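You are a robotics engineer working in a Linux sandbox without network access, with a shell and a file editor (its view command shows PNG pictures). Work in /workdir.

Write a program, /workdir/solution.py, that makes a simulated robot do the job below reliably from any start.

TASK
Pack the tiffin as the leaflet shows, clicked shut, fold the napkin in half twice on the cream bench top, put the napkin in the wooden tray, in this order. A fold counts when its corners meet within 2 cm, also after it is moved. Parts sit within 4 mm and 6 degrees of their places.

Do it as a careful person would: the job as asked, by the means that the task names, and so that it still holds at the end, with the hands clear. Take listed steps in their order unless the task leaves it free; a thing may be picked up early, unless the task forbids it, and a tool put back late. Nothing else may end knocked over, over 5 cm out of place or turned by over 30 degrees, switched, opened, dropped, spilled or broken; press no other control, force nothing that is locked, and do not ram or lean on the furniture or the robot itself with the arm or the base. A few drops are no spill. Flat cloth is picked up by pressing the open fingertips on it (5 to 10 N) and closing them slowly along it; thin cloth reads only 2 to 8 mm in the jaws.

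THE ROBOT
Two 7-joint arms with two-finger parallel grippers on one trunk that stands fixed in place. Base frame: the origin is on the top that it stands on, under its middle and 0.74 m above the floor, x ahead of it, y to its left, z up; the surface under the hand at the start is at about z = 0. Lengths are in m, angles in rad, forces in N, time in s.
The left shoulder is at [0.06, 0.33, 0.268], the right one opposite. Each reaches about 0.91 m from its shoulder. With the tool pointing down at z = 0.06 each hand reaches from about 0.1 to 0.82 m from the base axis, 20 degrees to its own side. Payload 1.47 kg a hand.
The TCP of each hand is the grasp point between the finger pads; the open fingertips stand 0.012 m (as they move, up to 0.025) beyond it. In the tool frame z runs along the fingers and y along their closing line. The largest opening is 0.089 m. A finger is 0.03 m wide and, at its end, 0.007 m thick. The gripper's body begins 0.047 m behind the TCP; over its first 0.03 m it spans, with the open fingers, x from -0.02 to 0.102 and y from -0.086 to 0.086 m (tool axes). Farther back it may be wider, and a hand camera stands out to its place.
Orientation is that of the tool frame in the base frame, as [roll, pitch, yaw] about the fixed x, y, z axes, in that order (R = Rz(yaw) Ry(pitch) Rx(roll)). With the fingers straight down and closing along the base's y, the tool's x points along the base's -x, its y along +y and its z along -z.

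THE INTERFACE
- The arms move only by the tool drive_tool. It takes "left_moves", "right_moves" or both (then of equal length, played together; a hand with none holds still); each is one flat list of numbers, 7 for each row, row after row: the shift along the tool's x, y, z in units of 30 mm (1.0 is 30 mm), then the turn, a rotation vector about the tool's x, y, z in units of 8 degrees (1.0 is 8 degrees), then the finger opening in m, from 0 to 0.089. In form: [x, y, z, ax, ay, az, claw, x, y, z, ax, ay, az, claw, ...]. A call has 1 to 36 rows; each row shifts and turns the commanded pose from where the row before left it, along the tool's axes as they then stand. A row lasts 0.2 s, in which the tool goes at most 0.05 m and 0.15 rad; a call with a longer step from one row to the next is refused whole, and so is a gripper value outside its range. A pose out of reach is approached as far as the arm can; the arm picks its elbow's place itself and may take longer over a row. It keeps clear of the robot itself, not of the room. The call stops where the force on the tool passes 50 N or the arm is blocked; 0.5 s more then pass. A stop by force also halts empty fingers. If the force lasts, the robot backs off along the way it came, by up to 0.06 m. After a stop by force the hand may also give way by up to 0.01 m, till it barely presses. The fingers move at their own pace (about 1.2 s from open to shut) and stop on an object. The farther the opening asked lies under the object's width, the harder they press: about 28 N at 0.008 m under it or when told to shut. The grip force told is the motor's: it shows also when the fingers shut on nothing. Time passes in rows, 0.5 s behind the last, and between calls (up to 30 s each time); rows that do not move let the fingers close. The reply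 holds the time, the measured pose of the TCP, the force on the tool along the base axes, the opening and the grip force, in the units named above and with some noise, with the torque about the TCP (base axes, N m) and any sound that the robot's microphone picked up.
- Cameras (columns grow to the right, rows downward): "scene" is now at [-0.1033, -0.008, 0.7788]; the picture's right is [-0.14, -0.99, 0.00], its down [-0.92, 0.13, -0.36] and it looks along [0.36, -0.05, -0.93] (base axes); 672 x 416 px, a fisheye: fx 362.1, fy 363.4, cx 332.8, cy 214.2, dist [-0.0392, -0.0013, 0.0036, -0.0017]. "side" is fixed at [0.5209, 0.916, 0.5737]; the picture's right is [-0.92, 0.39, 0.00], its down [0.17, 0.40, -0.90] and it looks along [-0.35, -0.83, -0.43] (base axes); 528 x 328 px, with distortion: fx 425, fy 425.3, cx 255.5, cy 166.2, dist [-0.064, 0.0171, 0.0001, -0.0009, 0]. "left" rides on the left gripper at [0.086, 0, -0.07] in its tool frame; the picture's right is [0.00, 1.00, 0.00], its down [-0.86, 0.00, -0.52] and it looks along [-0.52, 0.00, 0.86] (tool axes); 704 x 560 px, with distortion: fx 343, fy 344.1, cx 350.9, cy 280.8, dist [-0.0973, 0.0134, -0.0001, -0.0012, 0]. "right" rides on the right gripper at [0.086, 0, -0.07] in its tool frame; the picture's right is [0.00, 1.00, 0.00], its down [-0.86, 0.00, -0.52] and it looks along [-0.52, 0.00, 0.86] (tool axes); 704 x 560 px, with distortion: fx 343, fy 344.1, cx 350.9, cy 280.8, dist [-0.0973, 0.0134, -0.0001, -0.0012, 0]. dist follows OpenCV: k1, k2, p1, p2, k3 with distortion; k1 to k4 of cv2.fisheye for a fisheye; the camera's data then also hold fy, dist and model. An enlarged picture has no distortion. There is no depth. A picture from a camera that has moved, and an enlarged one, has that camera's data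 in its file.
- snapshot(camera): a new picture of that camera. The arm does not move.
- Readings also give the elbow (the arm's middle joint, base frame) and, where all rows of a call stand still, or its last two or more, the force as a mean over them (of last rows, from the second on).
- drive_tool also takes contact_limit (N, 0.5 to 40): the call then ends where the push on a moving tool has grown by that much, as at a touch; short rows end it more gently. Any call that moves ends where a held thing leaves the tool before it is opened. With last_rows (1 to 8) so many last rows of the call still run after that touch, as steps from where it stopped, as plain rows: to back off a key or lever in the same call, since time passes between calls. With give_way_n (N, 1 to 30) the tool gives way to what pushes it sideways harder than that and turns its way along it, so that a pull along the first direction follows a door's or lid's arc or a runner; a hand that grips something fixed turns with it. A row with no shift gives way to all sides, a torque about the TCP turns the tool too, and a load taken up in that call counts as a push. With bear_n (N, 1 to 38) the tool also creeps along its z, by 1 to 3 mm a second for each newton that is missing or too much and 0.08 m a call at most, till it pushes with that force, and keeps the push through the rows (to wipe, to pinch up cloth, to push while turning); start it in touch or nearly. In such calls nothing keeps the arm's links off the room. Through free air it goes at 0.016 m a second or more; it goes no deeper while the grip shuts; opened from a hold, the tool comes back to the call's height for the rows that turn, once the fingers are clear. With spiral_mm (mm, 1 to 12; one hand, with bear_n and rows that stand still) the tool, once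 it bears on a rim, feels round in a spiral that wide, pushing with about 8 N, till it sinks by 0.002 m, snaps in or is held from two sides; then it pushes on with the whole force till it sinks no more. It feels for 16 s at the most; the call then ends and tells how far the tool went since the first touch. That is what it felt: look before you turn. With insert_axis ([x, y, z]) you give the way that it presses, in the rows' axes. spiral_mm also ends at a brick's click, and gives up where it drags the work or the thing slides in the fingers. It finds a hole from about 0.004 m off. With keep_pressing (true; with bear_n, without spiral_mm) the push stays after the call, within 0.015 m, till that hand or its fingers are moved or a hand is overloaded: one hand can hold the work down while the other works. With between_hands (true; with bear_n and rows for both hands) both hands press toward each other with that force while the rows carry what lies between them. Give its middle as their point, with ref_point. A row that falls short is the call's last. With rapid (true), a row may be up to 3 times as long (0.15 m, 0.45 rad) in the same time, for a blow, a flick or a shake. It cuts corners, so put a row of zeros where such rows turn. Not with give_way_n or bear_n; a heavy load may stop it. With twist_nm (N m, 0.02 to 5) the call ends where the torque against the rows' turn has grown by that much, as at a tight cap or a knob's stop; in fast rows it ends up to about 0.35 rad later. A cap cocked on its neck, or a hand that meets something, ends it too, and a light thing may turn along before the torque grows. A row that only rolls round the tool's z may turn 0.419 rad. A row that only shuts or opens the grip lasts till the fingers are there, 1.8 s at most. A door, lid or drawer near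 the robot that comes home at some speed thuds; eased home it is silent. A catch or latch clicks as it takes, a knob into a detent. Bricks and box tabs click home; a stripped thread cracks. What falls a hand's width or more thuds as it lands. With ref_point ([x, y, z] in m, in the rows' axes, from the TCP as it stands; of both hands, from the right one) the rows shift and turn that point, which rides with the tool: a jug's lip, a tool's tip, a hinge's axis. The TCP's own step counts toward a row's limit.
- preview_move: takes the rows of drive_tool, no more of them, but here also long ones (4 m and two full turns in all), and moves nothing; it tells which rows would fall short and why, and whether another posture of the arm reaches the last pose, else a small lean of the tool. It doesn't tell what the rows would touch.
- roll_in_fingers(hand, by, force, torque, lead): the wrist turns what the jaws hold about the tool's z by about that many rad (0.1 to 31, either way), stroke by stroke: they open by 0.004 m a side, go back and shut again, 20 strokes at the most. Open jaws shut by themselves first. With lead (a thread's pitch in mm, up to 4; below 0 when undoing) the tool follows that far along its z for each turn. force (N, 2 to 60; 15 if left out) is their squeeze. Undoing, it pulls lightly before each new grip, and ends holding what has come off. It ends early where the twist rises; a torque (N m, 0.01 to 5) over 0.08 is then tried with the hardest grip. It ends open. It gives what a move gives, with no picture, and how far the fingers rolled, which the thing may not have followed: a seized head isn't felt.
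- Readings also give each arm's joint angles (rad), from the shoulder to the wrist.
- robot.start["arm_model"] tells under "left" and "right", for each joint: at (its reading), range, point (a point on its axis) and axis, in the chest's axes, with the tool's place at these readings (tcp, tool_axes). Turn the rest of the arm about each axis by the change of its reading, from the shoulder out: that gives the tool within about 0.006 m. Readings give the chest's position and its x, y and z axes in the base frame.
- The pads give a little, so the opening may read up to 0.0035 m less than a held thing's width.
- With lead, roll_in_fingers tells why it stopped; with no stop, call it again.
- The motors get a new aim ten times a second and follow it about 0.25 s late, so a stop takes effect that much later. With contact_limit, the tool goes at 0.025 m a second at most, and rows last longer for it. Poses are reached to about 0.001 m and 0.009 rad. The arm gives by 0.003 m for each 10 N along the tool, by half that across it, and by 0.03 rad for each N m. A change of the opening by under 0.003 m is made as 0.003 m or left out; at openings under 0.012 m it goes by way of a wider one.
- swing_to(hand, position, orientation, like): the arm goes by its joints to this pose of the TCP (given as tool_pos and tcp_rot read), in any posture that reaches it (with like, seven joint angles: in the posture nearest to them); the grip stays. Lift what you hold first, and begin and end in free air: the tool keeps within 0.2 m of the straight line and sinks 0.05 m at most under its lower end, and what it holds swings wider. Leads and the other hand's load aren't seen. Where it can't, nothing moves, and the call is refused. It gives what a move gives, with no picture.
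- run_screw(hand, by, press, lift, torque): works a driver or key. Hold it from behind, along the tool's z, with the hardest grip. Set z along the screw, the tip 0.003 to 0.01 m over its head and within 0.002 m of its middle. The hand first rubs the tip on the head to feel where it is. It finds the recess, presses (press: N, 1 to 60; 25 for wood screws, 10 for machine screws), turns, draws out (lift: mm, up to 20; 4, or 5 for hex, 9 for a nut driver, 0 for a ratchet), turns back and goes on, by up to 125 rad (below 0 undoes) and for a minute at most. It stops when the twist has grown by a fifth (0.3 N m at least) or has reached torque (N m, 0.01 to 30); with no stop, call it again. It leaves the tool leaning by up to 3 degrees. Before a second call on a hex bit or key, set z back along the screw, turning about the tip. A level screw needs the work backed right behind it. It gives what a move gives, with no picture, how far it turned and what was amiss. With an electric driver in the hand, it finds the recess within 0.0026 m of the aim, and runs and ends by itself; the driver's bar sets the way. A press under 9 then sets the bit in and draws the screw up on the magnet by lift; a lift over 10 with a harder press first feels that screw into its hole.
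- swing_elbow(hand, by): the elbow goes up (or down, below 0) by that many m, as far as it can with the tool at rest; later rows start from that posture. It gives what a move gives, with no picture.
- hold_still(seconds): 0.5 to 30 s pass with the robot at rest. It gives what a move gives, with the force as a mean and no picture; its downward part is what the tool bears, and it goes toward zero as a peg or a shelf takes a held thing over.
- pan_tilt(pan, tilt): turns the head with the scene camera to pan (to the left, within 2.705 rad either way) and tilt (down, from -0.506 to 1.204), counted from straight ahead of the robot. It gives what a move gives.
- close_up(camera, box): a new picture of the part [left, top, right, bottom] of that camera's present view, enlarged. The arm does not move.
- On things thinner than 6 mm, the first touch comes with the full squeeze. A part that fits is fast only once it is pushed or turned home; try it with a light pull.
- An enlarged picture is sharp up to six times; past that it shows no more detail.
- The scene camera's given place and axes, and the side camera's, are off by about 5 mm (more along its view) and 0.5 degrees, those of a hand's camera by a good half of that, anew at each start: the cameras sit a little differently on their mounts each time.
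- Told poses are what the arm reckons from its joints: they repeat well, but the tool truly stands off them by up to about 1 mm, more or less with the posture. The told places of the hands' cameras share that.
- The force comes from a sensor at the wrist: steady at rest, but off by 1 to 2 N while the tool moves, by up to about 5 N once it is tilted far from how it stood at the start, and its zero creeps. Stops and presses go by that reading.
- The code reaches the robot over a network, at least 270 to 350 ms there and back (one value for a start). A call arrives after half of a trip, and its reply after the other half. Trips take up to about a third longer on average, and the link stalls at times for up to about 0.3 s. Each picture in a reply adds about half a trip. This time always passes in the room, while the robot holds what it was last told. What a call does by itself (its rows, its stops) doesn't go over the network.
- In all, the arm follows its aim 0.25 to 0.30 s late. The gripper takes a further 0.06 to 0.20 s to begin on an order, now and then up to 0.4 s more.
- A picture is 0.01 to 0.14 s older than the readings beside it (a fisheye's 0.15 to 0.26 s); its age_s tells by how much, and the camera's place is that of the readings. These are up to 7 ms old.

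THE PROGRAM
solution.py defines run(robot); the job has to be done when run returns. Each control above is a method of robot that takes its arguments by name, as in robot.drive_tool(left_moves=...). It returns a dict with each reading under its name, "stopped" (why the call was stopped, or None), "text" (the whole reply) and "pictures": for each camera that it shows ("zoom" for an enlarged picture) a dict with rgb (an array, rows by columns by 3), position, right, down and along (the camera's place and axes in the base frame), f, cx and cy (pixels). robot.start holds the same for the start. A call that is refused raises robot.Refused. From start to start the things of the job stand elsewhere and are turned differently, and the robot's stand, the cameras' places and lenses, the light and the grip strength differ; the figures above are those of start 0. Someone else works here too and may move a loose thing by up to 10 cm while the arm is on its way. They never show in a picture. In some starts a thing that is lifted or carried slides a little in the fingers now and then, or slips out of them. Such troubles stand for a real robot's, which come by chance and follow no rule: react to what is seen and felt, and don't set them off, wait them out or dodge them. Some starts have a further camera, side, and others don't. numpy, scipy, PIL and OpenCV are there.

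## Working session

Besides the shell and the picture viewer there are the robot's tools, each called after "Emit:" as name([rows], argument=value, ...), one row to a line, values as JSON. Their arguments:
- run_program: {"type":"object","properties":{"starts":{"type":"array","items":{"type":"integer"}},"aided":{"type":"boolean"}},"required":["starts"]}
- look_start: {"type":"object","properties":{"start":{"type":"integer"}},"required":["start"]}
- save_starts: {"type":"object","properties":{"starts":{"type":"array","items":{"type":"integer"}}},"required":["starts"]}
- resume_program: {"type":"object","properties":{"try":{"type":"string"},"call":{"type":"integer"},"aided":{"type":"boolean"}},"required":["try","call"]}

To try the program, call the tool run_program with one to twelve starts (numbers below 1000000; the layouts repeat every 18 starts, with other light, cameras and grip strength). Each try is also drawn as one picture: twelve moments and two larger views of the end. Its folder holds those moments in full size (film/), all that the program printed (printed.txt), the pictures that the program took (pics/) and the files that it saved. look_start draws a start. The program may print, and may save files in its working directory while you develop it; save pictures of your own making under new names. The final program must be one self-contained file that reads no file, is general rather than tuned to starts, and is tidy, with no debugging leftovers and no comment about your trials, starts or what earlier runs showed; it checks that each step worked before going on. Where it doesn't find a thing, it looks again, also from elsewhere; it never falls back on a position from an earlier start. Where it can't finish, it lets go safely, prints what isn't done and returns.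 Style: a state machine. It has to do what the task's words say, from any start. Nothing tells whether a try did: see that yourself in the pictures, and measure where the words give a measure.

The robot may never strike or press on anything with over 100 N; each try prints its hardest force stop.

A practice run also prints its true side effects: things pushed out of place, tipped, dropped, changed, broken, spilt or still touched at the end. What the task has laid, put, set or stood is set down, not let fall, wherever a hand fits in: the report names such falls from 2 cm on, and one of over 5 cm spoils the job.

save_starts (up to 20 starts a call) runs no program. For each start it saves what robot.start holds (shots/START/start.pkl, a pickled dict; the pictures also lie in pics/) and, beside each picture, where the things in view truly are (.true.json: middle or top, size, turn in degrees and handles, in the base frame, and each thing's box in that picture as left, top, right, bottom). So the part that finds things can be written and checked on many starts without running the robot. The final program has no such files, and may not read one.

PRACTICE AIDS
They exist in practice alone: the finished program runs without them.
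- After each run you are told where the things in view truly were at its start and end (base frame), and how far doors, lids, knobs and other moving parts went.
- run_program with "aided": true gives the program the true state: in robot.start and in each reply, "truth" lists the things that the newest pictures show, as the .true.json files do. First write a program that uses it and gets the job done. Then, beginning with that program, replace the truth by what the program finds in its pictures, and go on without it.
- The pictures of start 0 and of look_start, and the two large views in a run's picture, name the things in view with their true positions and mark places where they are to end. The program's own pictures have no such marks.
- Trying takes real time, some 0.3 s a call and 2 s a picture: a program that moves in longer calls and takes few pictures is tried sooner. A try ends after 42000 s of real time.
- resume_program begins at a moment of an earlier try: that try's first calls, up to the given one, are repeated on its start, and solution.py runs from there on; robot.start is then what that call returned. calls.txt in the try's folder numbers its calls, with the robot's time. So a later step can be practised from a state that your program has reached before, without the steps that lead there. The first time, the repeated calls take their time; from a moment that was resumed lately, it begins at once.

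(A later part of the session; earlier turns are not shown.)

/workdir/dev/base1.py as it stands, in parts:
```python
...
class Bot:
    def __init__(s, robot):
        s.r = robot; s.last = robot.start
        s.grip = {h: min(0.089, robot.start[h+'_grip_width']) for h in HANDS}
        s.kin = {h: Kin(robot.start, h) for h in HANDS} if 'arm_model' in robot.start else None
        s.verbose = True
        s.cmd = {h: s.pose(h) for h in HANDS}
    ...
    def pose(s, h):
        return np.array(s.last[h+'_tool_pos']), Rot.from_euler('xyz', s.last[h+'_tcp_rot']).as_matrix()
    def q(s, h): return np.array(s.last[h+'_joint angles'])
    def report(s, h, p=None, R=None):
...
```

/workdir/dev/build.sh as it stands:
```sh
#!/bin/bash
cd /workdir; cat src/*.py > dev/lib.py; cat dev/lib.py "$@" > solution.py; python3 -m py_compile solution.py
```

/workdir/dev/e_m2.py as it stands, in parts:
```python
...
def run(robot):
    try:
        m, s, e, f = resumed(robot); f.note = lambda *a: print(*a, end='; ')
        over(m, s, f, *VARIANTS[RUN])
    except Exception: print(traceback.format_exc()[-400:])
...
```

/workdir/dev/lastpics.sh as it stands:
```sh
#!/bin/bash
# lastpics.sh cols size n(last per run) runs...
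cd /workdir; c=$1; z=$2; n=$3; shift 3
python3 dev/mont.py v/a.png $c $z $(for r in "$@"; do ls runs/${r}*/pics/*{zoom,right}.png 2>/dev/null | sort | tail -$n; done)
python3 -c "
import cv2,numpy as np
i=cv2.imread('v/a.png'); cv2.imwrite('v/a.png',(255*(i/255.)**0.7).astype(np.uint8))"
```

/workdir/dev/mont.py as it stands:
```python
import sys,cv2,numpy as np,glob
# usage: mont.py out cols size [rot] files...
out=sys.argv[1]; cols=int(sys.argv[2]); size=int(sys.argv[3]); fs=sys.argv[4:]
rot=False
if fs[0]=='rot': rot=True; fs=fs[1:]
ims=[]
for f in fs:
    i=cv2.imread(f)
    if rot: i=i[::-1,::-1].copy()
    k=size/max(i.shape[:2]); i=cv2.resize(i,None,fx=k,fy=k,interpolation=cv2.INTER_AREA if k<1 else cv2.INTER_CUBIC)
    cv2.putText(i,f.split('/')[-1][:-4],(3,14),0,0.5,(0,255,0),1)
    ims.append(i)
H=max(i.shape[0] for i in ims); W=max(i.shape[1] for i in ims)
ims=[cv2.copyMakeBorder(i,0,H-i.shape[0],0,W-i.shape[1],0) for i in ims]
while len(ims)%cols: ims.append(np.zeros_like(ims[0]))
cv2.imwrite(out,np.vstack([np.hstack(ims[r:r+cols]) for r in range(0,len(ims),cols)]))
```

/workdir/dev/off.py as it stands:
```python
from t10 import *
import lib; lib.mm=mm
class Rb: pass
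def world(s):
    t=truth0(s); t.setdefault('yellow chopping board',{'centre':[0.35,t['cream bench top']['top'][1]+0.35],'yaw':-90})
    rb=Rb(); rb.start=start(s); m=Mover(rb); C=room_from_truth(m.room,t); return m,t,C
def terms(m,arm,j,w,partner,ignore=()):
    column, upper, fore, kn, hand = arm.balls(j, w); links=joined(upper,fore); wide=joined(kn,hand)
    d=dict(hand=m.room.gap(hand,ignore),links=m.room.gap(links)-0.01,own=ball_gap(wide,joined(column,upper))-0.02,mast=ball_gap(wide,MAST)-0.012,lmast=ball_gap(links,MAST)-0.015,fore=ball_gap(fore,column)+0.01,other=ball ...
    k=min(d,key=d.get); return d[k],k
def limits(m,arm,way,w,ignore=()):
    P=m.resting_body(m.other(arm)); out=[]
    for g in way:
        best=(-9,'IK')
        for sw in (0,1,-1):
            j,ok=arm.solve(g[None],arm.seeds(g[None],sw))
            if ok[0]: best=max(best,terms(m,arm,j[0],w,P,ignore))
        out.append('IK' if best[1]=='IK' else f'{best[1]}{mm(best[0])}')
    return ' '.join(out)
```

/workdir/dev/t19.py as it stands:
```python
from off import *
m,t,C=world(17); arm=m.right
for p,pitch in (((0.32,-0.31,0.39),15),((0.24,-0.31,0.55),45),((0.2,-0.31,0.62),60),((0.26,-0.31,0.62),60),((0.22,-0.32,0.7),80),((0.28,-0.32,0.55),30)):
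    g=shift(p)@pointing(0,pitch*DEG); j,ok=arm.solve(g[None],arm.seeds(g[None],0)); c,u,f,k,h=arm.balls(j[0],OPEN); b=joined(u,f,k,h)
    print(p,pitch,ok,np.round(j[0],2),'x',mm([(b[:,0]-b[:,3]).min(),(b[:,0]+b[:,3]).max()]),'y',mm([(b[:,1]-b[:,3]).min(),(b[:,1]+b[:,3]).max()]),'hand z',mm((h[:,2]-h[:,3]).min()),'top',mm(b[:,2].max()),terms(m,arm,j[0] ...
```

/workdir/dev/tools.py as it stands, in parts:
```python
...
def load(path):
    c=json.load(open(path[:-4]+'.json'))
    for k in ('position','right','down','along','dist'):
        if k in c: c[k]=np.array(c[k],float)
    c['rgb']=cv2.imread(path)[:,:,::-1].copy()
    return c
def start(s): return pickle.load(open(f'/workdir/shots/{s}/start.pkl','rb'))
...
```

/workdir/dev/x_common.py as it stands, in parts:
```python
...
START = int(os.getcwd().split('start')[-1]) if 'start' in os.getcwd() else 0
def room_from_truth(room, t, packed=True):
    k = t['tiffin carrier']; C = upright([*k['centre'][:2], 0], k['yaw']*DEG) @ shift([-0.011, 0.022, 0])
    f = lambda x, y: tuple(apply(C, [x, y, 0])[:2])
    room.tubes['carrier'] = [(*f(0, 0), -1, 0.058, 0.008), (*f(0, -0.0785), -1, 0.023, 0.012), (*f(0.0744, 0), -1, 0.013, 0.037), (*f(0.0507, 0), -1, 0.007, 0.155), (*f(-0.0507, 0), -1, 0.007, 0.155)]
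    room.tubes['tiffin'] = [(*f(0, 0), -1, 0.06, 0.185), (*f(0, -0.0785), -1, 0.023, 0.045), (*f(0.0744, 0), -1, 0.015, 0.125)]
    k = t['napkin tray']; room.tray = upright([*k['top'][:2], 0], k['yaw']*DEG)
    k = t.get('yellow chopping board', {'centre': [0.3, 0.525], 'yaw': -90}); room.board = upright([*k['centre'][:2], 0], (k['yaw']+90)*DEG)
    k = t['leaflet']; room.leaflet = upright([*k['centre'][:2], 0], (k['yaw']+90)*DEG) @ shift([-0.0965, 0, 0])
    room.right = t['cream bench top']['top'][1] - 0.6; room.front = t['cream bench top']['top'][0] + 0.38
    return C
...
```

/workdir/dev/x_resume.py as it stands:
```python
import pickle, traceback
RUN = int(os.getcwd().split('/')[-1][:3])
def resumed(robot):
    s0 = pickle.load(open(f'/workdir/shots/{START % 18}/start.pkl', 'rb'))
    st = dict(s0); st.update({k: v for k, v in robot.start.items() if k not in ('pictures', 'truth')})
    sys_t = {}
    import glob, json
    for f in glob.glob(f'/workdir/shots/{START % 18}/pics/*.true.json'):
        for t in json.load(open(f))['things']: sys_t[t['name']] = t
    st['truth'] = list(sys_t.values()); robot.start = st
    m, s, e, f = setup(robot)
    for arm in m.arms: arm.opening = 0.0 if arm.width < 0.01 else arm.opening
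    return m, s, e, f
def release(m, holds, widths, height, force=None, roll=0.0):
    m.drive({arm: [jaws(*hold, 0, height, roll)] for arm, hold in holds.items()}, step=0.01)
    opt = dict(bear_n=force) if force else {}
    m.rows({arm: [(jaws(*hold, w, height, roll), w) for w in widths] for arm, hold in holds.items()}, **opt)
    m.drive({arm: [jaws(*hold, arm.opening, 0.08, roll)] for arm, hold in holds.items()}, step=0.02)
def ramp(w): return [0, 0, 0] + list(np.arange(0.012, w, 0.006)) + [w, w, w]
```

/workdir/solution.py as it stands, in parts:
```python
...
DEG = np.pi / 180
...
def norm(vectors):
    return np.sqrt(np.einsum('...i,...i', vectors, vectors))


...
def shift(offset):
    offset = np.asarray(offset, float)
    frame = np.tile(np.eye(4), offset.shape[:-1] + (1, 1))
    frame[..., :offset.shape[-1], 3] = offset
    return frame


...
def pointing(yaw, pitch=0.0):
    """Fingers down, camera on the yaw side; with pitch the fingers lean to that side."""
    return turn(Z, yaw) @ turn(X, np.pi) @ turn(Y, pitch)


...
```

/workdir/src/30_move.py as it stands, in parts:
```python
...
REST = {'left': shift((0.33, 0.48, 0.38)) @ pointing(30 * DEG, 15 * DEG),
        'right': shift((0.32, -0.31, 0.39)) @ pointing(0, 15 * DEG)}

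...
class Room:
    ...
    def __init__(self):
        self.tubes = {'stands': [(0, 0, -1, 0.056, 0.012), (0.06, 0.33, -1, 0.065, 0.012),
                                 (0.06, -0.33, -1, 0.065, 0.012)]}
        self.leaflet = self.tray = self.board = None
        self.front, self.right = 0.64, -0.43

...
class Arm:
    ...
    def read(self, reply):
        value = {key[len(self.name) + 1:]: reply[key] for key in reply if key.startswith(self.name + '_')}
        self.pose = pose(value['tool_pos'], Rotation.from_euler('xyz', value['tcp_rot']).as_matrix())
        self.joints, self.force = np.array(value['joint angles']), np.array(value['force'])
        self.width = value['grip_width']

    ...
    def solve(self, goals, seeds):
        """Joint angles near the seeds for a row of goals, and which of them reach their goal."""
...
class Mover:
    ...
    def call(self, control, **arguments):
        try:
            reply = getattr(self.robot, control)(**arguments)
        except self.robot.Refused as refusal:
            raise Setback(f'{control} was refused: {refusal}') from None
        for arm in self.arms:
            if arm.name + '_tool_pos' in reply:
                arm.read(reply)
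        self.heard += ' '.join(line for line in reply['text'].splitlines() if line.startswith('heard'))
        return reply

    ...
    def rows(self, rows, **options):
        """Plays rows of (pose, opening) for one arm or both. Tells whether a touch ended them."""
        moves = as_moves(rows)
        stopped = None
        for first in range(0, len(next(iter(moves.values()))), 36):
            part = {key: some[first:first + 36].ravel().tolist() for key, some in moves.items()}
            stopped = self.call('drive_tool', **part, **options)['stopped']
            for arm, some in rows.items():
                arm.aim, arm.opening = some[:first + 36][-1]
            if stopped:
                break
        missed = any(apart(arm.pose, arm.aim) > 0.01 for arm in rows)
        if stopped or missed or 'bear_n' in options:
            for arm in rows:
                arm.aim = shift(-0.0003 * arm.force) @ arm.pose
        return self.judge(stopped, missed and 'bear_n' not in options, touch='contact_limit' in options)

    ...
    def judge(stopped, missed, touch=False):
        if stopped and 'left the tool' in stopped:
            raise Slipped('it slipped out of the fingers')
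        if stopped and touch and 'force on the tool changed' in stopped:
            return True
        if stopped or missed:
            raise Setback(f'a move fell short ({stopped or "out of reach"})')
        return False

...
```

```bash
cd /workdir && sed -i 's/^for p,pitch in .*/for p,pitch in (((0.36,-0.335,0.56),15),((0.42,-0.335,0.56),30),((0.4,-0.335,0.6),45),((0.45,-0.335,0.62),60),((0.36,-0.34,0.52),0)):/' dev/t19.py && cd dev && python3 t19.py
```

```text
(0.36, -0.335, 0.56) 15 [ True] [-0.02 -0.53 -0.    1.6   0.    1.8  -0.02] x [-124, 447] y [-423, -182] hand z 546 top 806 (np.float64(-0.008070468674556788), 'links')
(0.42, -0.335, 0.56) 30 [ True] [-0.02 -0.59 -0.    1.8   0.01  1.42 -0.02] x [-140, 481] y [-423, -182] hand z 546 top 781 (np.float64(-0.00793449196582984), 'links')
(0.4, -0.335, 0.6) 45 [ True] [-0.02 -0.79 -0.    1.94  0.02  1.2  -0.02] x [-179, 432] y [-423, -182] hand z 586 top 780 (np.float64(-0.0063517828580564786), 'links')
(0.45, -0.335, 0.62) 60 [ True] [-0.02 -0.79 -0.    2.09  0.02  0.79 -0.03] x [-179, 464] y [-423, -182] hand z 607 top 747 (np.float64(-0.007077962976020027), 'links')
(0.36, -0.34, 0.52) 0 [ True] [-0.03 -0.38  0.    1.54  0.    1.98 -0.03] x [-89, 469] y [-428, -182] hand z 508 top 775 (np.float64(-0.007960284760222583), 'links')
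```

```bash
cd /workdir && python3 - <<'E'
p='src/30_move.py'; s=open(p).read()
s=s.replace("'right': shift((0.32, -0.31, 0.39)) @ pointing(0, 15 * DEG)}","'right': shift((0.42, -0.335, 0.56)) @ pointing(0, 30 * DEG)}")
s=s.replace("self.front, self.right = 0.64, -0.43","self.front, self.right = 0.64, -0.44")
open(p,'w').write(s)
p='dev/x_common.py'; s=open(p).read()
s=s.replace("room.right = t['cream bench top']['top'][1] - 0.6;","room.right = min(-0.44, room.tray[1, 3] - 0.18);")
open(p,'w').write(s)
E
cat > dev/fake.py <<'E'
# kinematic stand-in for the robot: python3 fake.py START [RUN] runs ../solution.py's run() without physics
import sys, pickle, glob, json, os, time, numpy as np
from scipy.spatial.transform import Rotation
S = int(sys.argv[1]); os.makedirs(f'/tmp/fk/{int(sys.argv[2]) if len(sys.argv) > 2 else 0:03d}_start{S}', exist_ok=True)
os.chdir(f'/tmp/fk/{int(sys.argv[2]) if len(sys.argv) > 2 else 0:03d}_start{S}')
G = {}; exec(compile(open('/workdir/solution.py').read(), 'solution.py', 'exec'), G)
class Fake:
    class Refused(Exception): pass
    def __init__(self, edits={}):
        self.start = pickle.load(open(f'/workdir/shots/{S % 18}/start.pkl', 'rb')); self.pics = self.start['pictures']; t = {}
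        for f in glob.glob(f'/workdir/shots/{S % 18}/pics/*.true.json'):
            for k in json.load(open(f))['things']: t[k['name']] = k
        for n, d in edits.items(): t[n].update(d)
        self.start['truth'] = self.truth = list(t.values()); self.arms = {n: G['Arm'](n, self.start) for n in ('left', 'right')}; self.t = 0; self.n = 0
    def reply(self, stopped=None, pics={}):
        r = dict(stopped=stopped, text='', pictures=pics, time_s=self.t, truth=self.truth); self.n += 1
        for n, a in self.arms.items():
            r.update({n + '_tool_pos': a.aim[:3, 3].tolist(), n + '_tcp_rot': Rotation.from_matrix(a.aim[:3, :3]).as_euler('xyz').tolist(), n + '_joint angles': a.joints.tolist(), n + '_force': [0, 0, 0], n + '_grip_width': max(a.opening, 0.002)})
        return r
    def drive_tool(self, **k):
        for n, a in self.arms.items():
            for row in np.reshape(k.get(n + '_moves', []), (-1, 7)):
                if np.linalg.norm(row[:3]) * 0.03 > 0.05 or np.linalg.norm(row[3:6]) * 8 * np.pi / 180 > 0.15 or not 0 <= row[6] <= 0.089: raise self.Refused(f'row {row}')
                a.aim = a.aim @ G['shift'](row[:3] * 0.03) @ G['spin'](row[3:6] * 8 * np.pi / 180); a.opening = row[6]
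                j, ok = a.solve(a.aim[None], a.joints[None]); a.joints = j[0]; self.t += 0.2
                if not ok[0]: print('[fake: IK miss]', n, end=' ')
        return self.reply('force on the tool changed' if 'contact_limit' in k else None)
    def swing_to(self, hand, position, orientation, like):
        a = self.arms[hand]; a.aim = G['pose'](position, Rotation.from_euler('xyz', orientation).as_matrix()); a.joints = np.array(like); self.t += 3
        return self.reply()
    def snapshot(self, camera): return self.reply(pics={camera: self.pics[camera]})
    def close_up(self, camera, box): return self.reply(pics={'zoom': self.pics[camera]})
    def __getattr__(self, name): return lambda **k: self.reply()
rb = Fake(eval(sys.argv[3]) if len(sys.argv) > 3 else {}); t0 = time.time(); G['run'](rb); print(f'\n[fake: {rb.n} calls, {rb.t:.0f} s robot, {time.time() - t0:.0f} s cpu]')
E
python3 - <<'E'
p='/workdir/dev/x_resume.py'; s=open(p).read()
s=s.replace("    st['truth'] = list(sys_t.values())","    sys_t.update({t['name']: t for t in robot.start.get('truth', []) if t['name'] == 'napkin'})\n    st['truth'] = list(sys_t.values())")
open(p,'w').write(s)
E
sed -i 's/^VARIANTS = .*/VARIANTS = {55: (0.062, 0.026, 0), 56: (0.04, 0.024, 0.025), 57: (0.062, 0.026, 0.025)}/' dev/e_m2.py; dev/build.sh dev/x_common.py dev/x_resume.py dev/e_m2.py
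N1="{'napkin':dict(centre=[0.323,-0.17,0.002],own_corners=[[0.465,-0.26,0.001],[0.164,-0.218,0.001],[0.158,-0.219,0.001],[0.459,-0.267,0.001]])}"
N19="{'napkin':dict(centre=[0.317,-0.181,0.002],own_corners=[[0.481,-0.134,0.003],[0.183,-0.083,0.001],[0.174,-0.088,0.001],[0.475,-0.136,0.002]])}"
python3 dev/fake.py 1 55 "$N1" | sed 's/\[\[[^ ]* //g'; python3 dev/fake.py 1 56 "$N1"| sed 's/\[\[[^ ]* //g'; python3 dev/fake.py 19 57 "$N19"| sed 's/\[\[[^ ]* //g'
```

```text
w [0.002]; left -1 1 pinched 310; top 310; over 310; done 310; 
[fake: 22 calls, 29 s robot, 1 s cpu]
w [0.002]; left -1 1 pinched 310; top 310; over 310; done 310; 
[fake: 23 calls, 30 s robot, 1 s cpu]
[fake: IK miss] left w [0.002]; left 1 -1 pinched 310; top 310; over 310; done 310; 
[fake: 23 calls, 30 s robot, 1 s cpu]
```

Emit:
resume_program(try="runs/047_start1", call=43, aided=true)

```text
start 1: the program ran to its end; ended at 193 s after 23 calls; force stops 0; side effects: none; picture: runs/055_start1/film.png
truly, at the start (base frame, m): tiffin carrier middle [0.271, 0.029, 0.077], turned -91.0 degrees; yellow tin middle [0.462, 0.327, 0.029], turned -92.0 degrees; green tin middle [0.457, 0.207, 0.029], turned -92.0 degrees; red tin middle [0.345, 0.332, 0.029], turned -92.0 degrees; pickle pot middle [0.257, 0.372, 0.022], turned -92.0 degrees; steel cover middle [0.336, 0.185, 0.022], turned 90.0 degrees; tiffin spoon middle [0.206, 0.372, 0.066], turned -92.0 degrees; salt pot middle [0.254, 0.308, 0.027], turned -92.0 degrees; pickle lid middle [0.251, 0.245, 0.016], turned 88.0 degrees; carrying handle middle [0.156, 0.197, 0.014], turned 128.0 degrees; salt lid middle [0.249, 0.177, 0.016], turned 88.0 degrees; napkin middle [0.356, -0.18, 0.014], its own corners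 [[0.338, -0.231, 0.001], [0.256, -0.178, 0.03], [0.315, -0.033, 0.001], [0.505, -0.216, 0.003]], 41% lying open; cream bench top top [0.332, -0.075, 0.0], turned 90.0 degrees; napkin tray top [0.317, -0.454, 0.005], turned -84.0 degrees; leaflet middle [0.603, -0.175, 0.133], turned -87.0 degrees; yellow chopping board middle [0.345, 0.272, 0.023], turned -92.0 degrees
truly, at the end (base frame, m): tiffin carrier middle [0.177, 0.056, 0.077], turned -93.0 degrees; yellow tin middle [0.462, 0.327, 0.029], turned -92.0 degrees; green tin middle [0.457, 0.207, 0.029], turned -92.0 degrees; red tin middle [0.345, 0.332, 0.029], turned -92.0 degrees; pickle pot middle [0.257, 0.372, 0.022], turned -92.0 degrees; steel cover middle [0.336, 0.185, 0.022], turned 90.0 degrees; tiffin spoon middle [0.206, 0.372, 0.066], turned -92.0 degrees; salt pot middle [0.254, 0.308, 0.027], turned -92.0 degrees; pickle lid middle [0.251, 0.245, 0.016], turned 88.0 degrees; carrying handle middle [0.156, 0.197, 0.014], turned 128.0 degrees; salt lid middle [0.249, 0.177, 0.016], turned 88.0 degrees; napkin middle [0.396, -0.183, 0.005], its own corners [[0.462, -0.261, 0.001], [0.445, -0.244, 0.026], [0.471, -0.256, 0.013], [0.456, -0.267, 0.001]], 26% lying open; cream bench top top [0.332, -0.075, 0.0], turned 90.0 degrees; napkin tray top [0.317, -0.454, 0.005], turned -84.0 degrees; leaflet middle [0.603, -0.175, 0.133], turned -87.0 degrees; wooden tray middle [0.317, -0.454, 0.011], turned -84.0 degrees
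w [0.0028]; left -1 1 pinched [[-152,60,1],[140,37,27],[142,43,35],[-146,66,1]] 296; top [[-152,60,1],[-4,42,132],[-7,52,135],[-146,66,1]] 199; over [[-152,60,1],[-112,31,26],[-114,41,39],[-146,66,1]] 57; done [[-152,60,1],[-132,45,26],[-160,53,13],[-147,66,1]] 36;
```

Emit:
resume_program(try="runs/047_start1", call=43, aided=true)

```text
start 1: the program ran to its end; ended at 197 s after 24 calls; force stops 0; side effects: none; picture: runs/056_start1/film.png
truly, at the start (base frame, m): tiffin carrier middle [0.271, 0.029, 0.077], turned -91.0 degrees; yellow tin middle [0.462, 0.327, 0.029], turned -92.0 degrees; green tin middle [0.457, 0.207, 0.029], turned -92.0 degrees; red tin middle [0.345, 0.332, 0.029], turned -92.0 degrees; pickle pot middle [0.257, 0.372, 0.022], turned -92.0 degrees; steel cover middle [0.336, 0.185, 0.022], turned 90.0 degrees; tiffin spoon middle [0.206, 0.372, 0.066], turned -92.0 degrees; salt pot middle [0.254, 0.308, 0.027], turned -92.0 degrees; pickle lid middle [0.251, 0.245, 0.016], turned 88.0 degrees; carrying handle middle [0.156, 0.197, 0.014], turned 128.0 degrees; salt lid middle [0.249, 0.177, 0.016], turned 88.0 degrees; napkin middle [0.356, -0.18, 0.014], its own corners [[0.338, -0.231, 0.001], [0.256, -0.178, 0.03], [0.315, -0.033, 0.001], [0.505, -0.216, 0.003]], 41% lying open; cream bench top top [0.332, -0.075, 0.0], turned 90.0 degrees; napkin tray top [0.317, -0.454, 0.005], turned -84.0 degrees; leaflet middle [0.603, -0.175, 0.133], turned -87.0 degrees; yellow chopping board middle [0.345, 0.272, 0.023], turned -92.0 degrees
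truly, at the end (base frame, m): tiffin carrier middle [0.178, 0.056, 0.077], turned -90.0 degrees; yellow tin middle [0.462, 0.327, 0.029], turned -92.0 degrees; green tin middle [0.457, 0.207, 0.029], turned -92.0 degrees; red tin middle [0.345, 0.332, 0.029], turned -92.0 degrees; pickle pot middle [0.257, 0.372, 0.022], turned -92.0 degrees; steel cover middle [0.336, 0.185, 0.022], turned 90.0 degrees; tiffin spoon middle [0.206, 0.372, 0.066], turned -92.0 degrees; salt pot middle [0.254, 0.308, 0.027], turned -92.0 degrees; pickle lid middle [0.251, 0.245, 0.016], turned 88.0 degrees; carrying handle middle [0.156, 0.197, 0.014], turned 128.0 degrees; salt lid middle [0.249, 0.177, 0.016], turned 88.0 degrees; napkin middle [0.372, -0.187, 0.004], its own corners [[0.464, -0.264, 0.001], [0.233, -0.26, 0.001], [0.471, -0.243, 0.011], [0.457, -0.27, 0.001]], 35% lying open; cream bench top top [0.332, -0.075, 0.0], turned 90.0 degrees; napkin tray top [0.317, -0.454, 0.005], turned -84.0 degrees; leaflet middle [0.603, -0.175, 0.133], turned -87.0 degrees; wooden tray middle [0.317, -0.454, 0.011], turned -84.0 degrees
w [0.0023]; left -1 1 pinched [[-155,36,1],[139,32,1],[141,24,17],[-150,44,1]] 297; top [[-155,36,1],[144,35,1],[11,28,122],[-150,44,1]] 298; over [[-153,41,1],[87,64,1],[-116,16,22],[-147,48,1]] 241; done [[-154,40,1],[75,70,1],[-158,18,11],[-148,47,1]] 239;
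```

Emit:
resume_program(try="runs/047_start19", call=39, aided=true)

```text
start 19: the program ran to its end; ended at 183 s after 24 calls; force stops 0; side effects: none; picture: runs/057_start19/film.png
truly, at the start (base frame, m): tiffin carrier middle [0.271, 0.029, 0.077], turned -91.0 degrees; yellow tin middle [0.462, 0.327, 0.029], turned -92.0 degrees; green tin middle [0.457, 0.207, 0.029], turned -92.0 degrees; red tin middle [0.345, 0.332, 0.029], turned -92.0 degrees; pickle pot middle [0.256, 0.372, 0.022], turned -92.0 degrees; steel cover middle [0.336, 0.185, 0.022], turned 90.0 degrees; tiffin spoon middle [0.205, 0.372, 0.066], turned -92.0 degrees; salt pot middle [0.254, 0.308, 0.027], turned -92.0 degrees; pickle lid middle [0.251, 0.246, 0.016], turned 88.0 degrees; carrying handle middle [0.156, 0.197, 0.014], turned 128.0 degrees; salt lid middle [0.249, 0.178, 0.016], turned 88.0 degrees; napkin middle [0.356, -0.179, 0.014], its own corners [[0.338, -0.231, 0.001], [0.256, -0.178, 0.03], [0.315, -0.033, 0.001], [0.506, -0.215, 0.003]], 41% lying open; cream bench top top [0.332, -0.075, 0.0], turned 90.0 degrees; napkin tray top [0.317, -0.454, 0.005], turned -84.0 degrees; leaflet middle [0.603, -0.175, 0.133], turned -87.0 degrees; yellow chopping board middle [0.344, 0.272, 0.023], turned -92.0 degrees
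truly, at the end (base frame, m): tiffin carrier middle [0.271, 0.029, 0.077], turned -91.0 degrees; yellow tin middle [0.462, 0.327, 0.029], turned -92.0 degrees; green tin middle [0.457, 0.207, 0.029], turned -92.0 degrees; red tin middle [0.345, 0.332, 0.029], turned -92.0 degrees; pickle pot middle [0.256, 0.372, 0.022], turned -92.0 degrees; steel cover middle [0.336, 0.185, 0.022], turned 90.0 degrees; tiffin spoon middle [0.205, 0.372, 0.066], turned -92.0 degrees; salt pot middle [0.254, 0.308, 0.027], turned -92.0 degrees; pickle lid middle [0.251, 0.246, 0.016], turned 88.0 degrees; carrying handle middle [0.156, 0.197, 0.014], turned 128.0 degrees; salt lid middle [0.249, 0.178, 0.016], turned 88.0 degrees; napkin middle [0.237, -0.165, 0.006], its own corners [[0.159, -0.087, 0.001], [0.185, -0.081, 0.001], [0.176, -0.087, 0.001], [0.18, -0.107, 0.023]], 25% lying open; cream bench top top [0.332, -0.075, 0.0], turned 90.0 degrees; napkin tray top [0.317, -0.454, 0.005], turned -84.0 degrees; wooden tray middle [0.317, -0.454, 0.011], turned -84.0 degrees; leaflet middle [0.603, -0.175, 0.133], turned -87.0 degrees
w [0.0024]; left 1 -1 pinched [[152,48,13],[-142,66,1],[-150,60,1],[147,37,1]] 302; top [[14,53,133],[-142,66,1],[-150,60,1],[25,32,115]] 211; over [[-119,49,35],[-144,67,1],[-151,61,1],[-109,33,26]] 56; done [[-171,57,1],[-146,67,1],[-154,60,1],[-147,41,23]] 36;
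```

```bash
cd /workdir && dev/lastpics.sh 3 330 3 055 056 057
```

```text
(no output)
```

View /workdir/v/a.png

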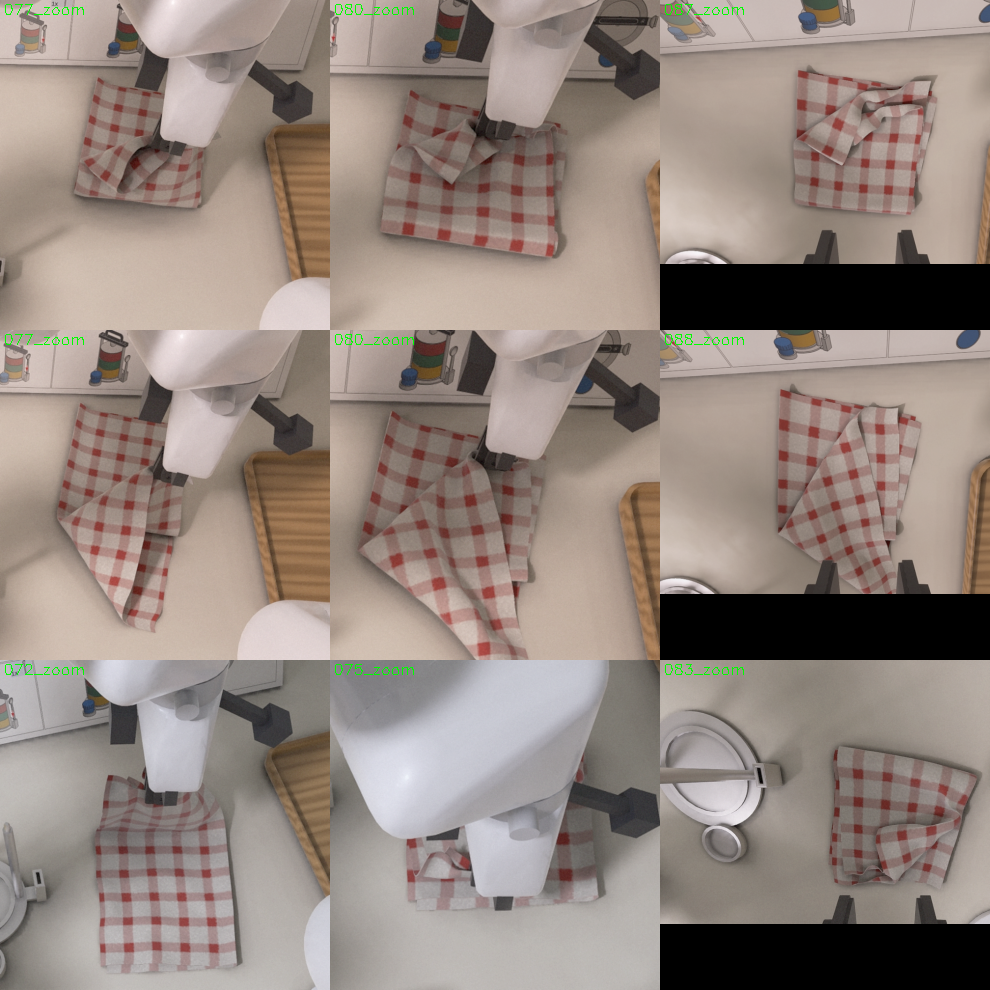

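```bash
cd /workdir && ls && wc -l src/*.py dev/*.py && cat src/10_base.py
```

```text
__pycache__
dev
pics
runs
shots
solution.py
src
start0
v
   132 src/10_base.py
   280 src/20_see.py
   404 src/30_move.py
    51 src/35_eyes.py
   125 src/45_gingham.py
   248 src/60_napkin.py
    32 dev/base0.py
   133 dev/base1.py
    12 dev/big.py
     6 dev/e_carry.py
    60 dev/e_d.py
    12 dev/e_dbg.py
    17 dev/e_fold.py
    22 dev/e_gap.py
    43 dev/e_h.py
    18 dev/e_keep.py
    30 dev/e_m2.py
    33 dev/e_mid.py
    16 dev/e_prev.py
    14 dev/e_prev2.py
    60 dev/e_rel.py
    29 dev/e_survey.py
    22 dev/e_tuck.py
    34 dev/fake.py
    64 dev/fit0.py
    16 dev/kin.py
  1240 dev/lib.py
    31 dev/m1.py
    19 dev/m2.py
    19 dev/m3.py
    56 dev/m4.py
    16 dev/mont.py
    19 dev/off.py
   272 dev/old_60.py
    27 dev/room.py
    17 dev/sv.py
    19 dev/t1.py
     9 dev/t10.py
     9 dev/t11.py
    11 dev/t12.py
    12 dev/t13.py
     5 dev/t14.py
    25 dev/t15.py
    25 dev/t16.py
    20 dev/t17.py
     8 dev/t18.py
     5 dev/t19.py
    29 dev/t2.py
    11 dev/t3.py
    14 dev/t4.py
    19 dev/t5.py
    14 dev/t6.py
    13 dev/t7.py
    22 dev/t8.py
    11 dev/t9.py
    24 dev/tools.py
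    53 dev/x_common.py
    20 dev/x_resume.py
  4007 total
"""Packs the tiffin, folds the napkin twice and puts it in the tray.

Every thing is found in the robot's own pictures by fitting a model of its
outline. Arm moves are planned against a model of the robot and of what was
seen. The job is a state machine; each state checks its result before the
next one starts. Lengths are in m, angles in rad, poses are 4 x 4 matrices.
"""
from dataclasses import dataclass
from itertools import islice, product

import cv2
import numpy as np
from scipy.spatial.transform import Rotation

DEG = np.pi / 180
X, Y, Z = np.eye(3)


class Setback(Exception):
    """A step did not work out and may be tried again."""


class Slipped(Setback):
    """The held thing is no longer in the fingers."""


# ---------------------------------------------------------------- geometry
# These functions take single values or whole arrays of them.

def norm(vectors):
    return np.sqrt(np.einsum('...i,...i', vectors, vectors))


def unit(vectors):
    return vectors / (norm(vectors)[..., None] + 1e-12)


def vector(x, y, z=0.0):
    return np.stack(np.broadcast_arrays(x, y, z), -1).astype(float)


def towards(yaw):
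    return vector(np.cos(yaw), np.sin(yaw))


def heading(direction):
    return np.arctan2(direction[..., 1], direction[..., 0])


def wrap(angle):
    return (angle + np.pi) % (2 * np.pi) - np.pi


def shift(offset):
    offset = np.asarray(offset, float)
    frame = np.tile(np.eye(4), offset.shape[:-1] + (1, 1))
    frame[..., :offset.shape[-1], 3] = offset
    return frame


def turn(axis, angle):
    cross = np.zeros(np.shape(axis)[:-1] + (4, 4))
    cross[..., [2, 0, 1], [1, 2, 0]], cross[..., [1, 2, 0], [2, 0, 1]] = axis, -axis
    angle = np.asarray(angle)[..., None, None]
    return np.eye(4) + np.sin(angle) * cross + (1 - np.cos(angle)) * (cross @ cross)


def spin(rotation_vector):
    return turn(unit(rotation_vector), norm(rotation_vector))


def spin_of(frame):
    return Rotation.from_matrix(frame[..., :3, :3].reshape(-1, 3, 3)).as_rotvec().reshape(frame.shape[:-2] + (3,))


def pose(position, axes):
    frame = shift(position)
    frame[:3, :3] = axes
    return frame


def upright(position, yaw):
    return shift(position) @ turn(Z, yaw)


def place_of(frame):
    return frame[..., :3, 3].copy()


def yaw_of(frame):
    return heading(frame[..., :3, 0])


def turn_of(frame):
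    return shift(-place_of(frame)) @ frame


def inverse(frame):
    return turn_of(frame).swapaxes(-1, -2) @ shift(-place_of(frame))


def apply(frame, points):
    points = np.asarray(points, float) @ frame[..., :3, :3].swapaxes(-1, -2)
    return points + (place_of(frame)[..., None, :] if points.ndim == frame.ndim else place_of(frame))


def raised(frame, height):
    return shift(vector(0, 0, height)) @ frame


def apart(first, second):
    return norm(place_of(first) - place_of(second))


def blend(first, last, share):
    step = inverse(first) @ last
    return first @ shift(share * place_of(step)) @ spin(share * spin_of(step))


def pointing(yaw, pitch=0.0):
    """Fingers down, camera on the yaw side; with pitch the fingers lean to that side."""
    return turn(Z, yaw) @ turn(X, np.pi) @ turn(Y, pitch)


def finger_length(width):
    """How far the fingertips stand beyond the TCP at this opening."""
    return 0.0255 - 2.6 * (width - 0.018) ** 2


def by_tips(frame, width):
    """The tool pose that has the middle of its fingertips in this frame."""
    return frame @ shift(vector(0, 0, -finger_length(width)))
```

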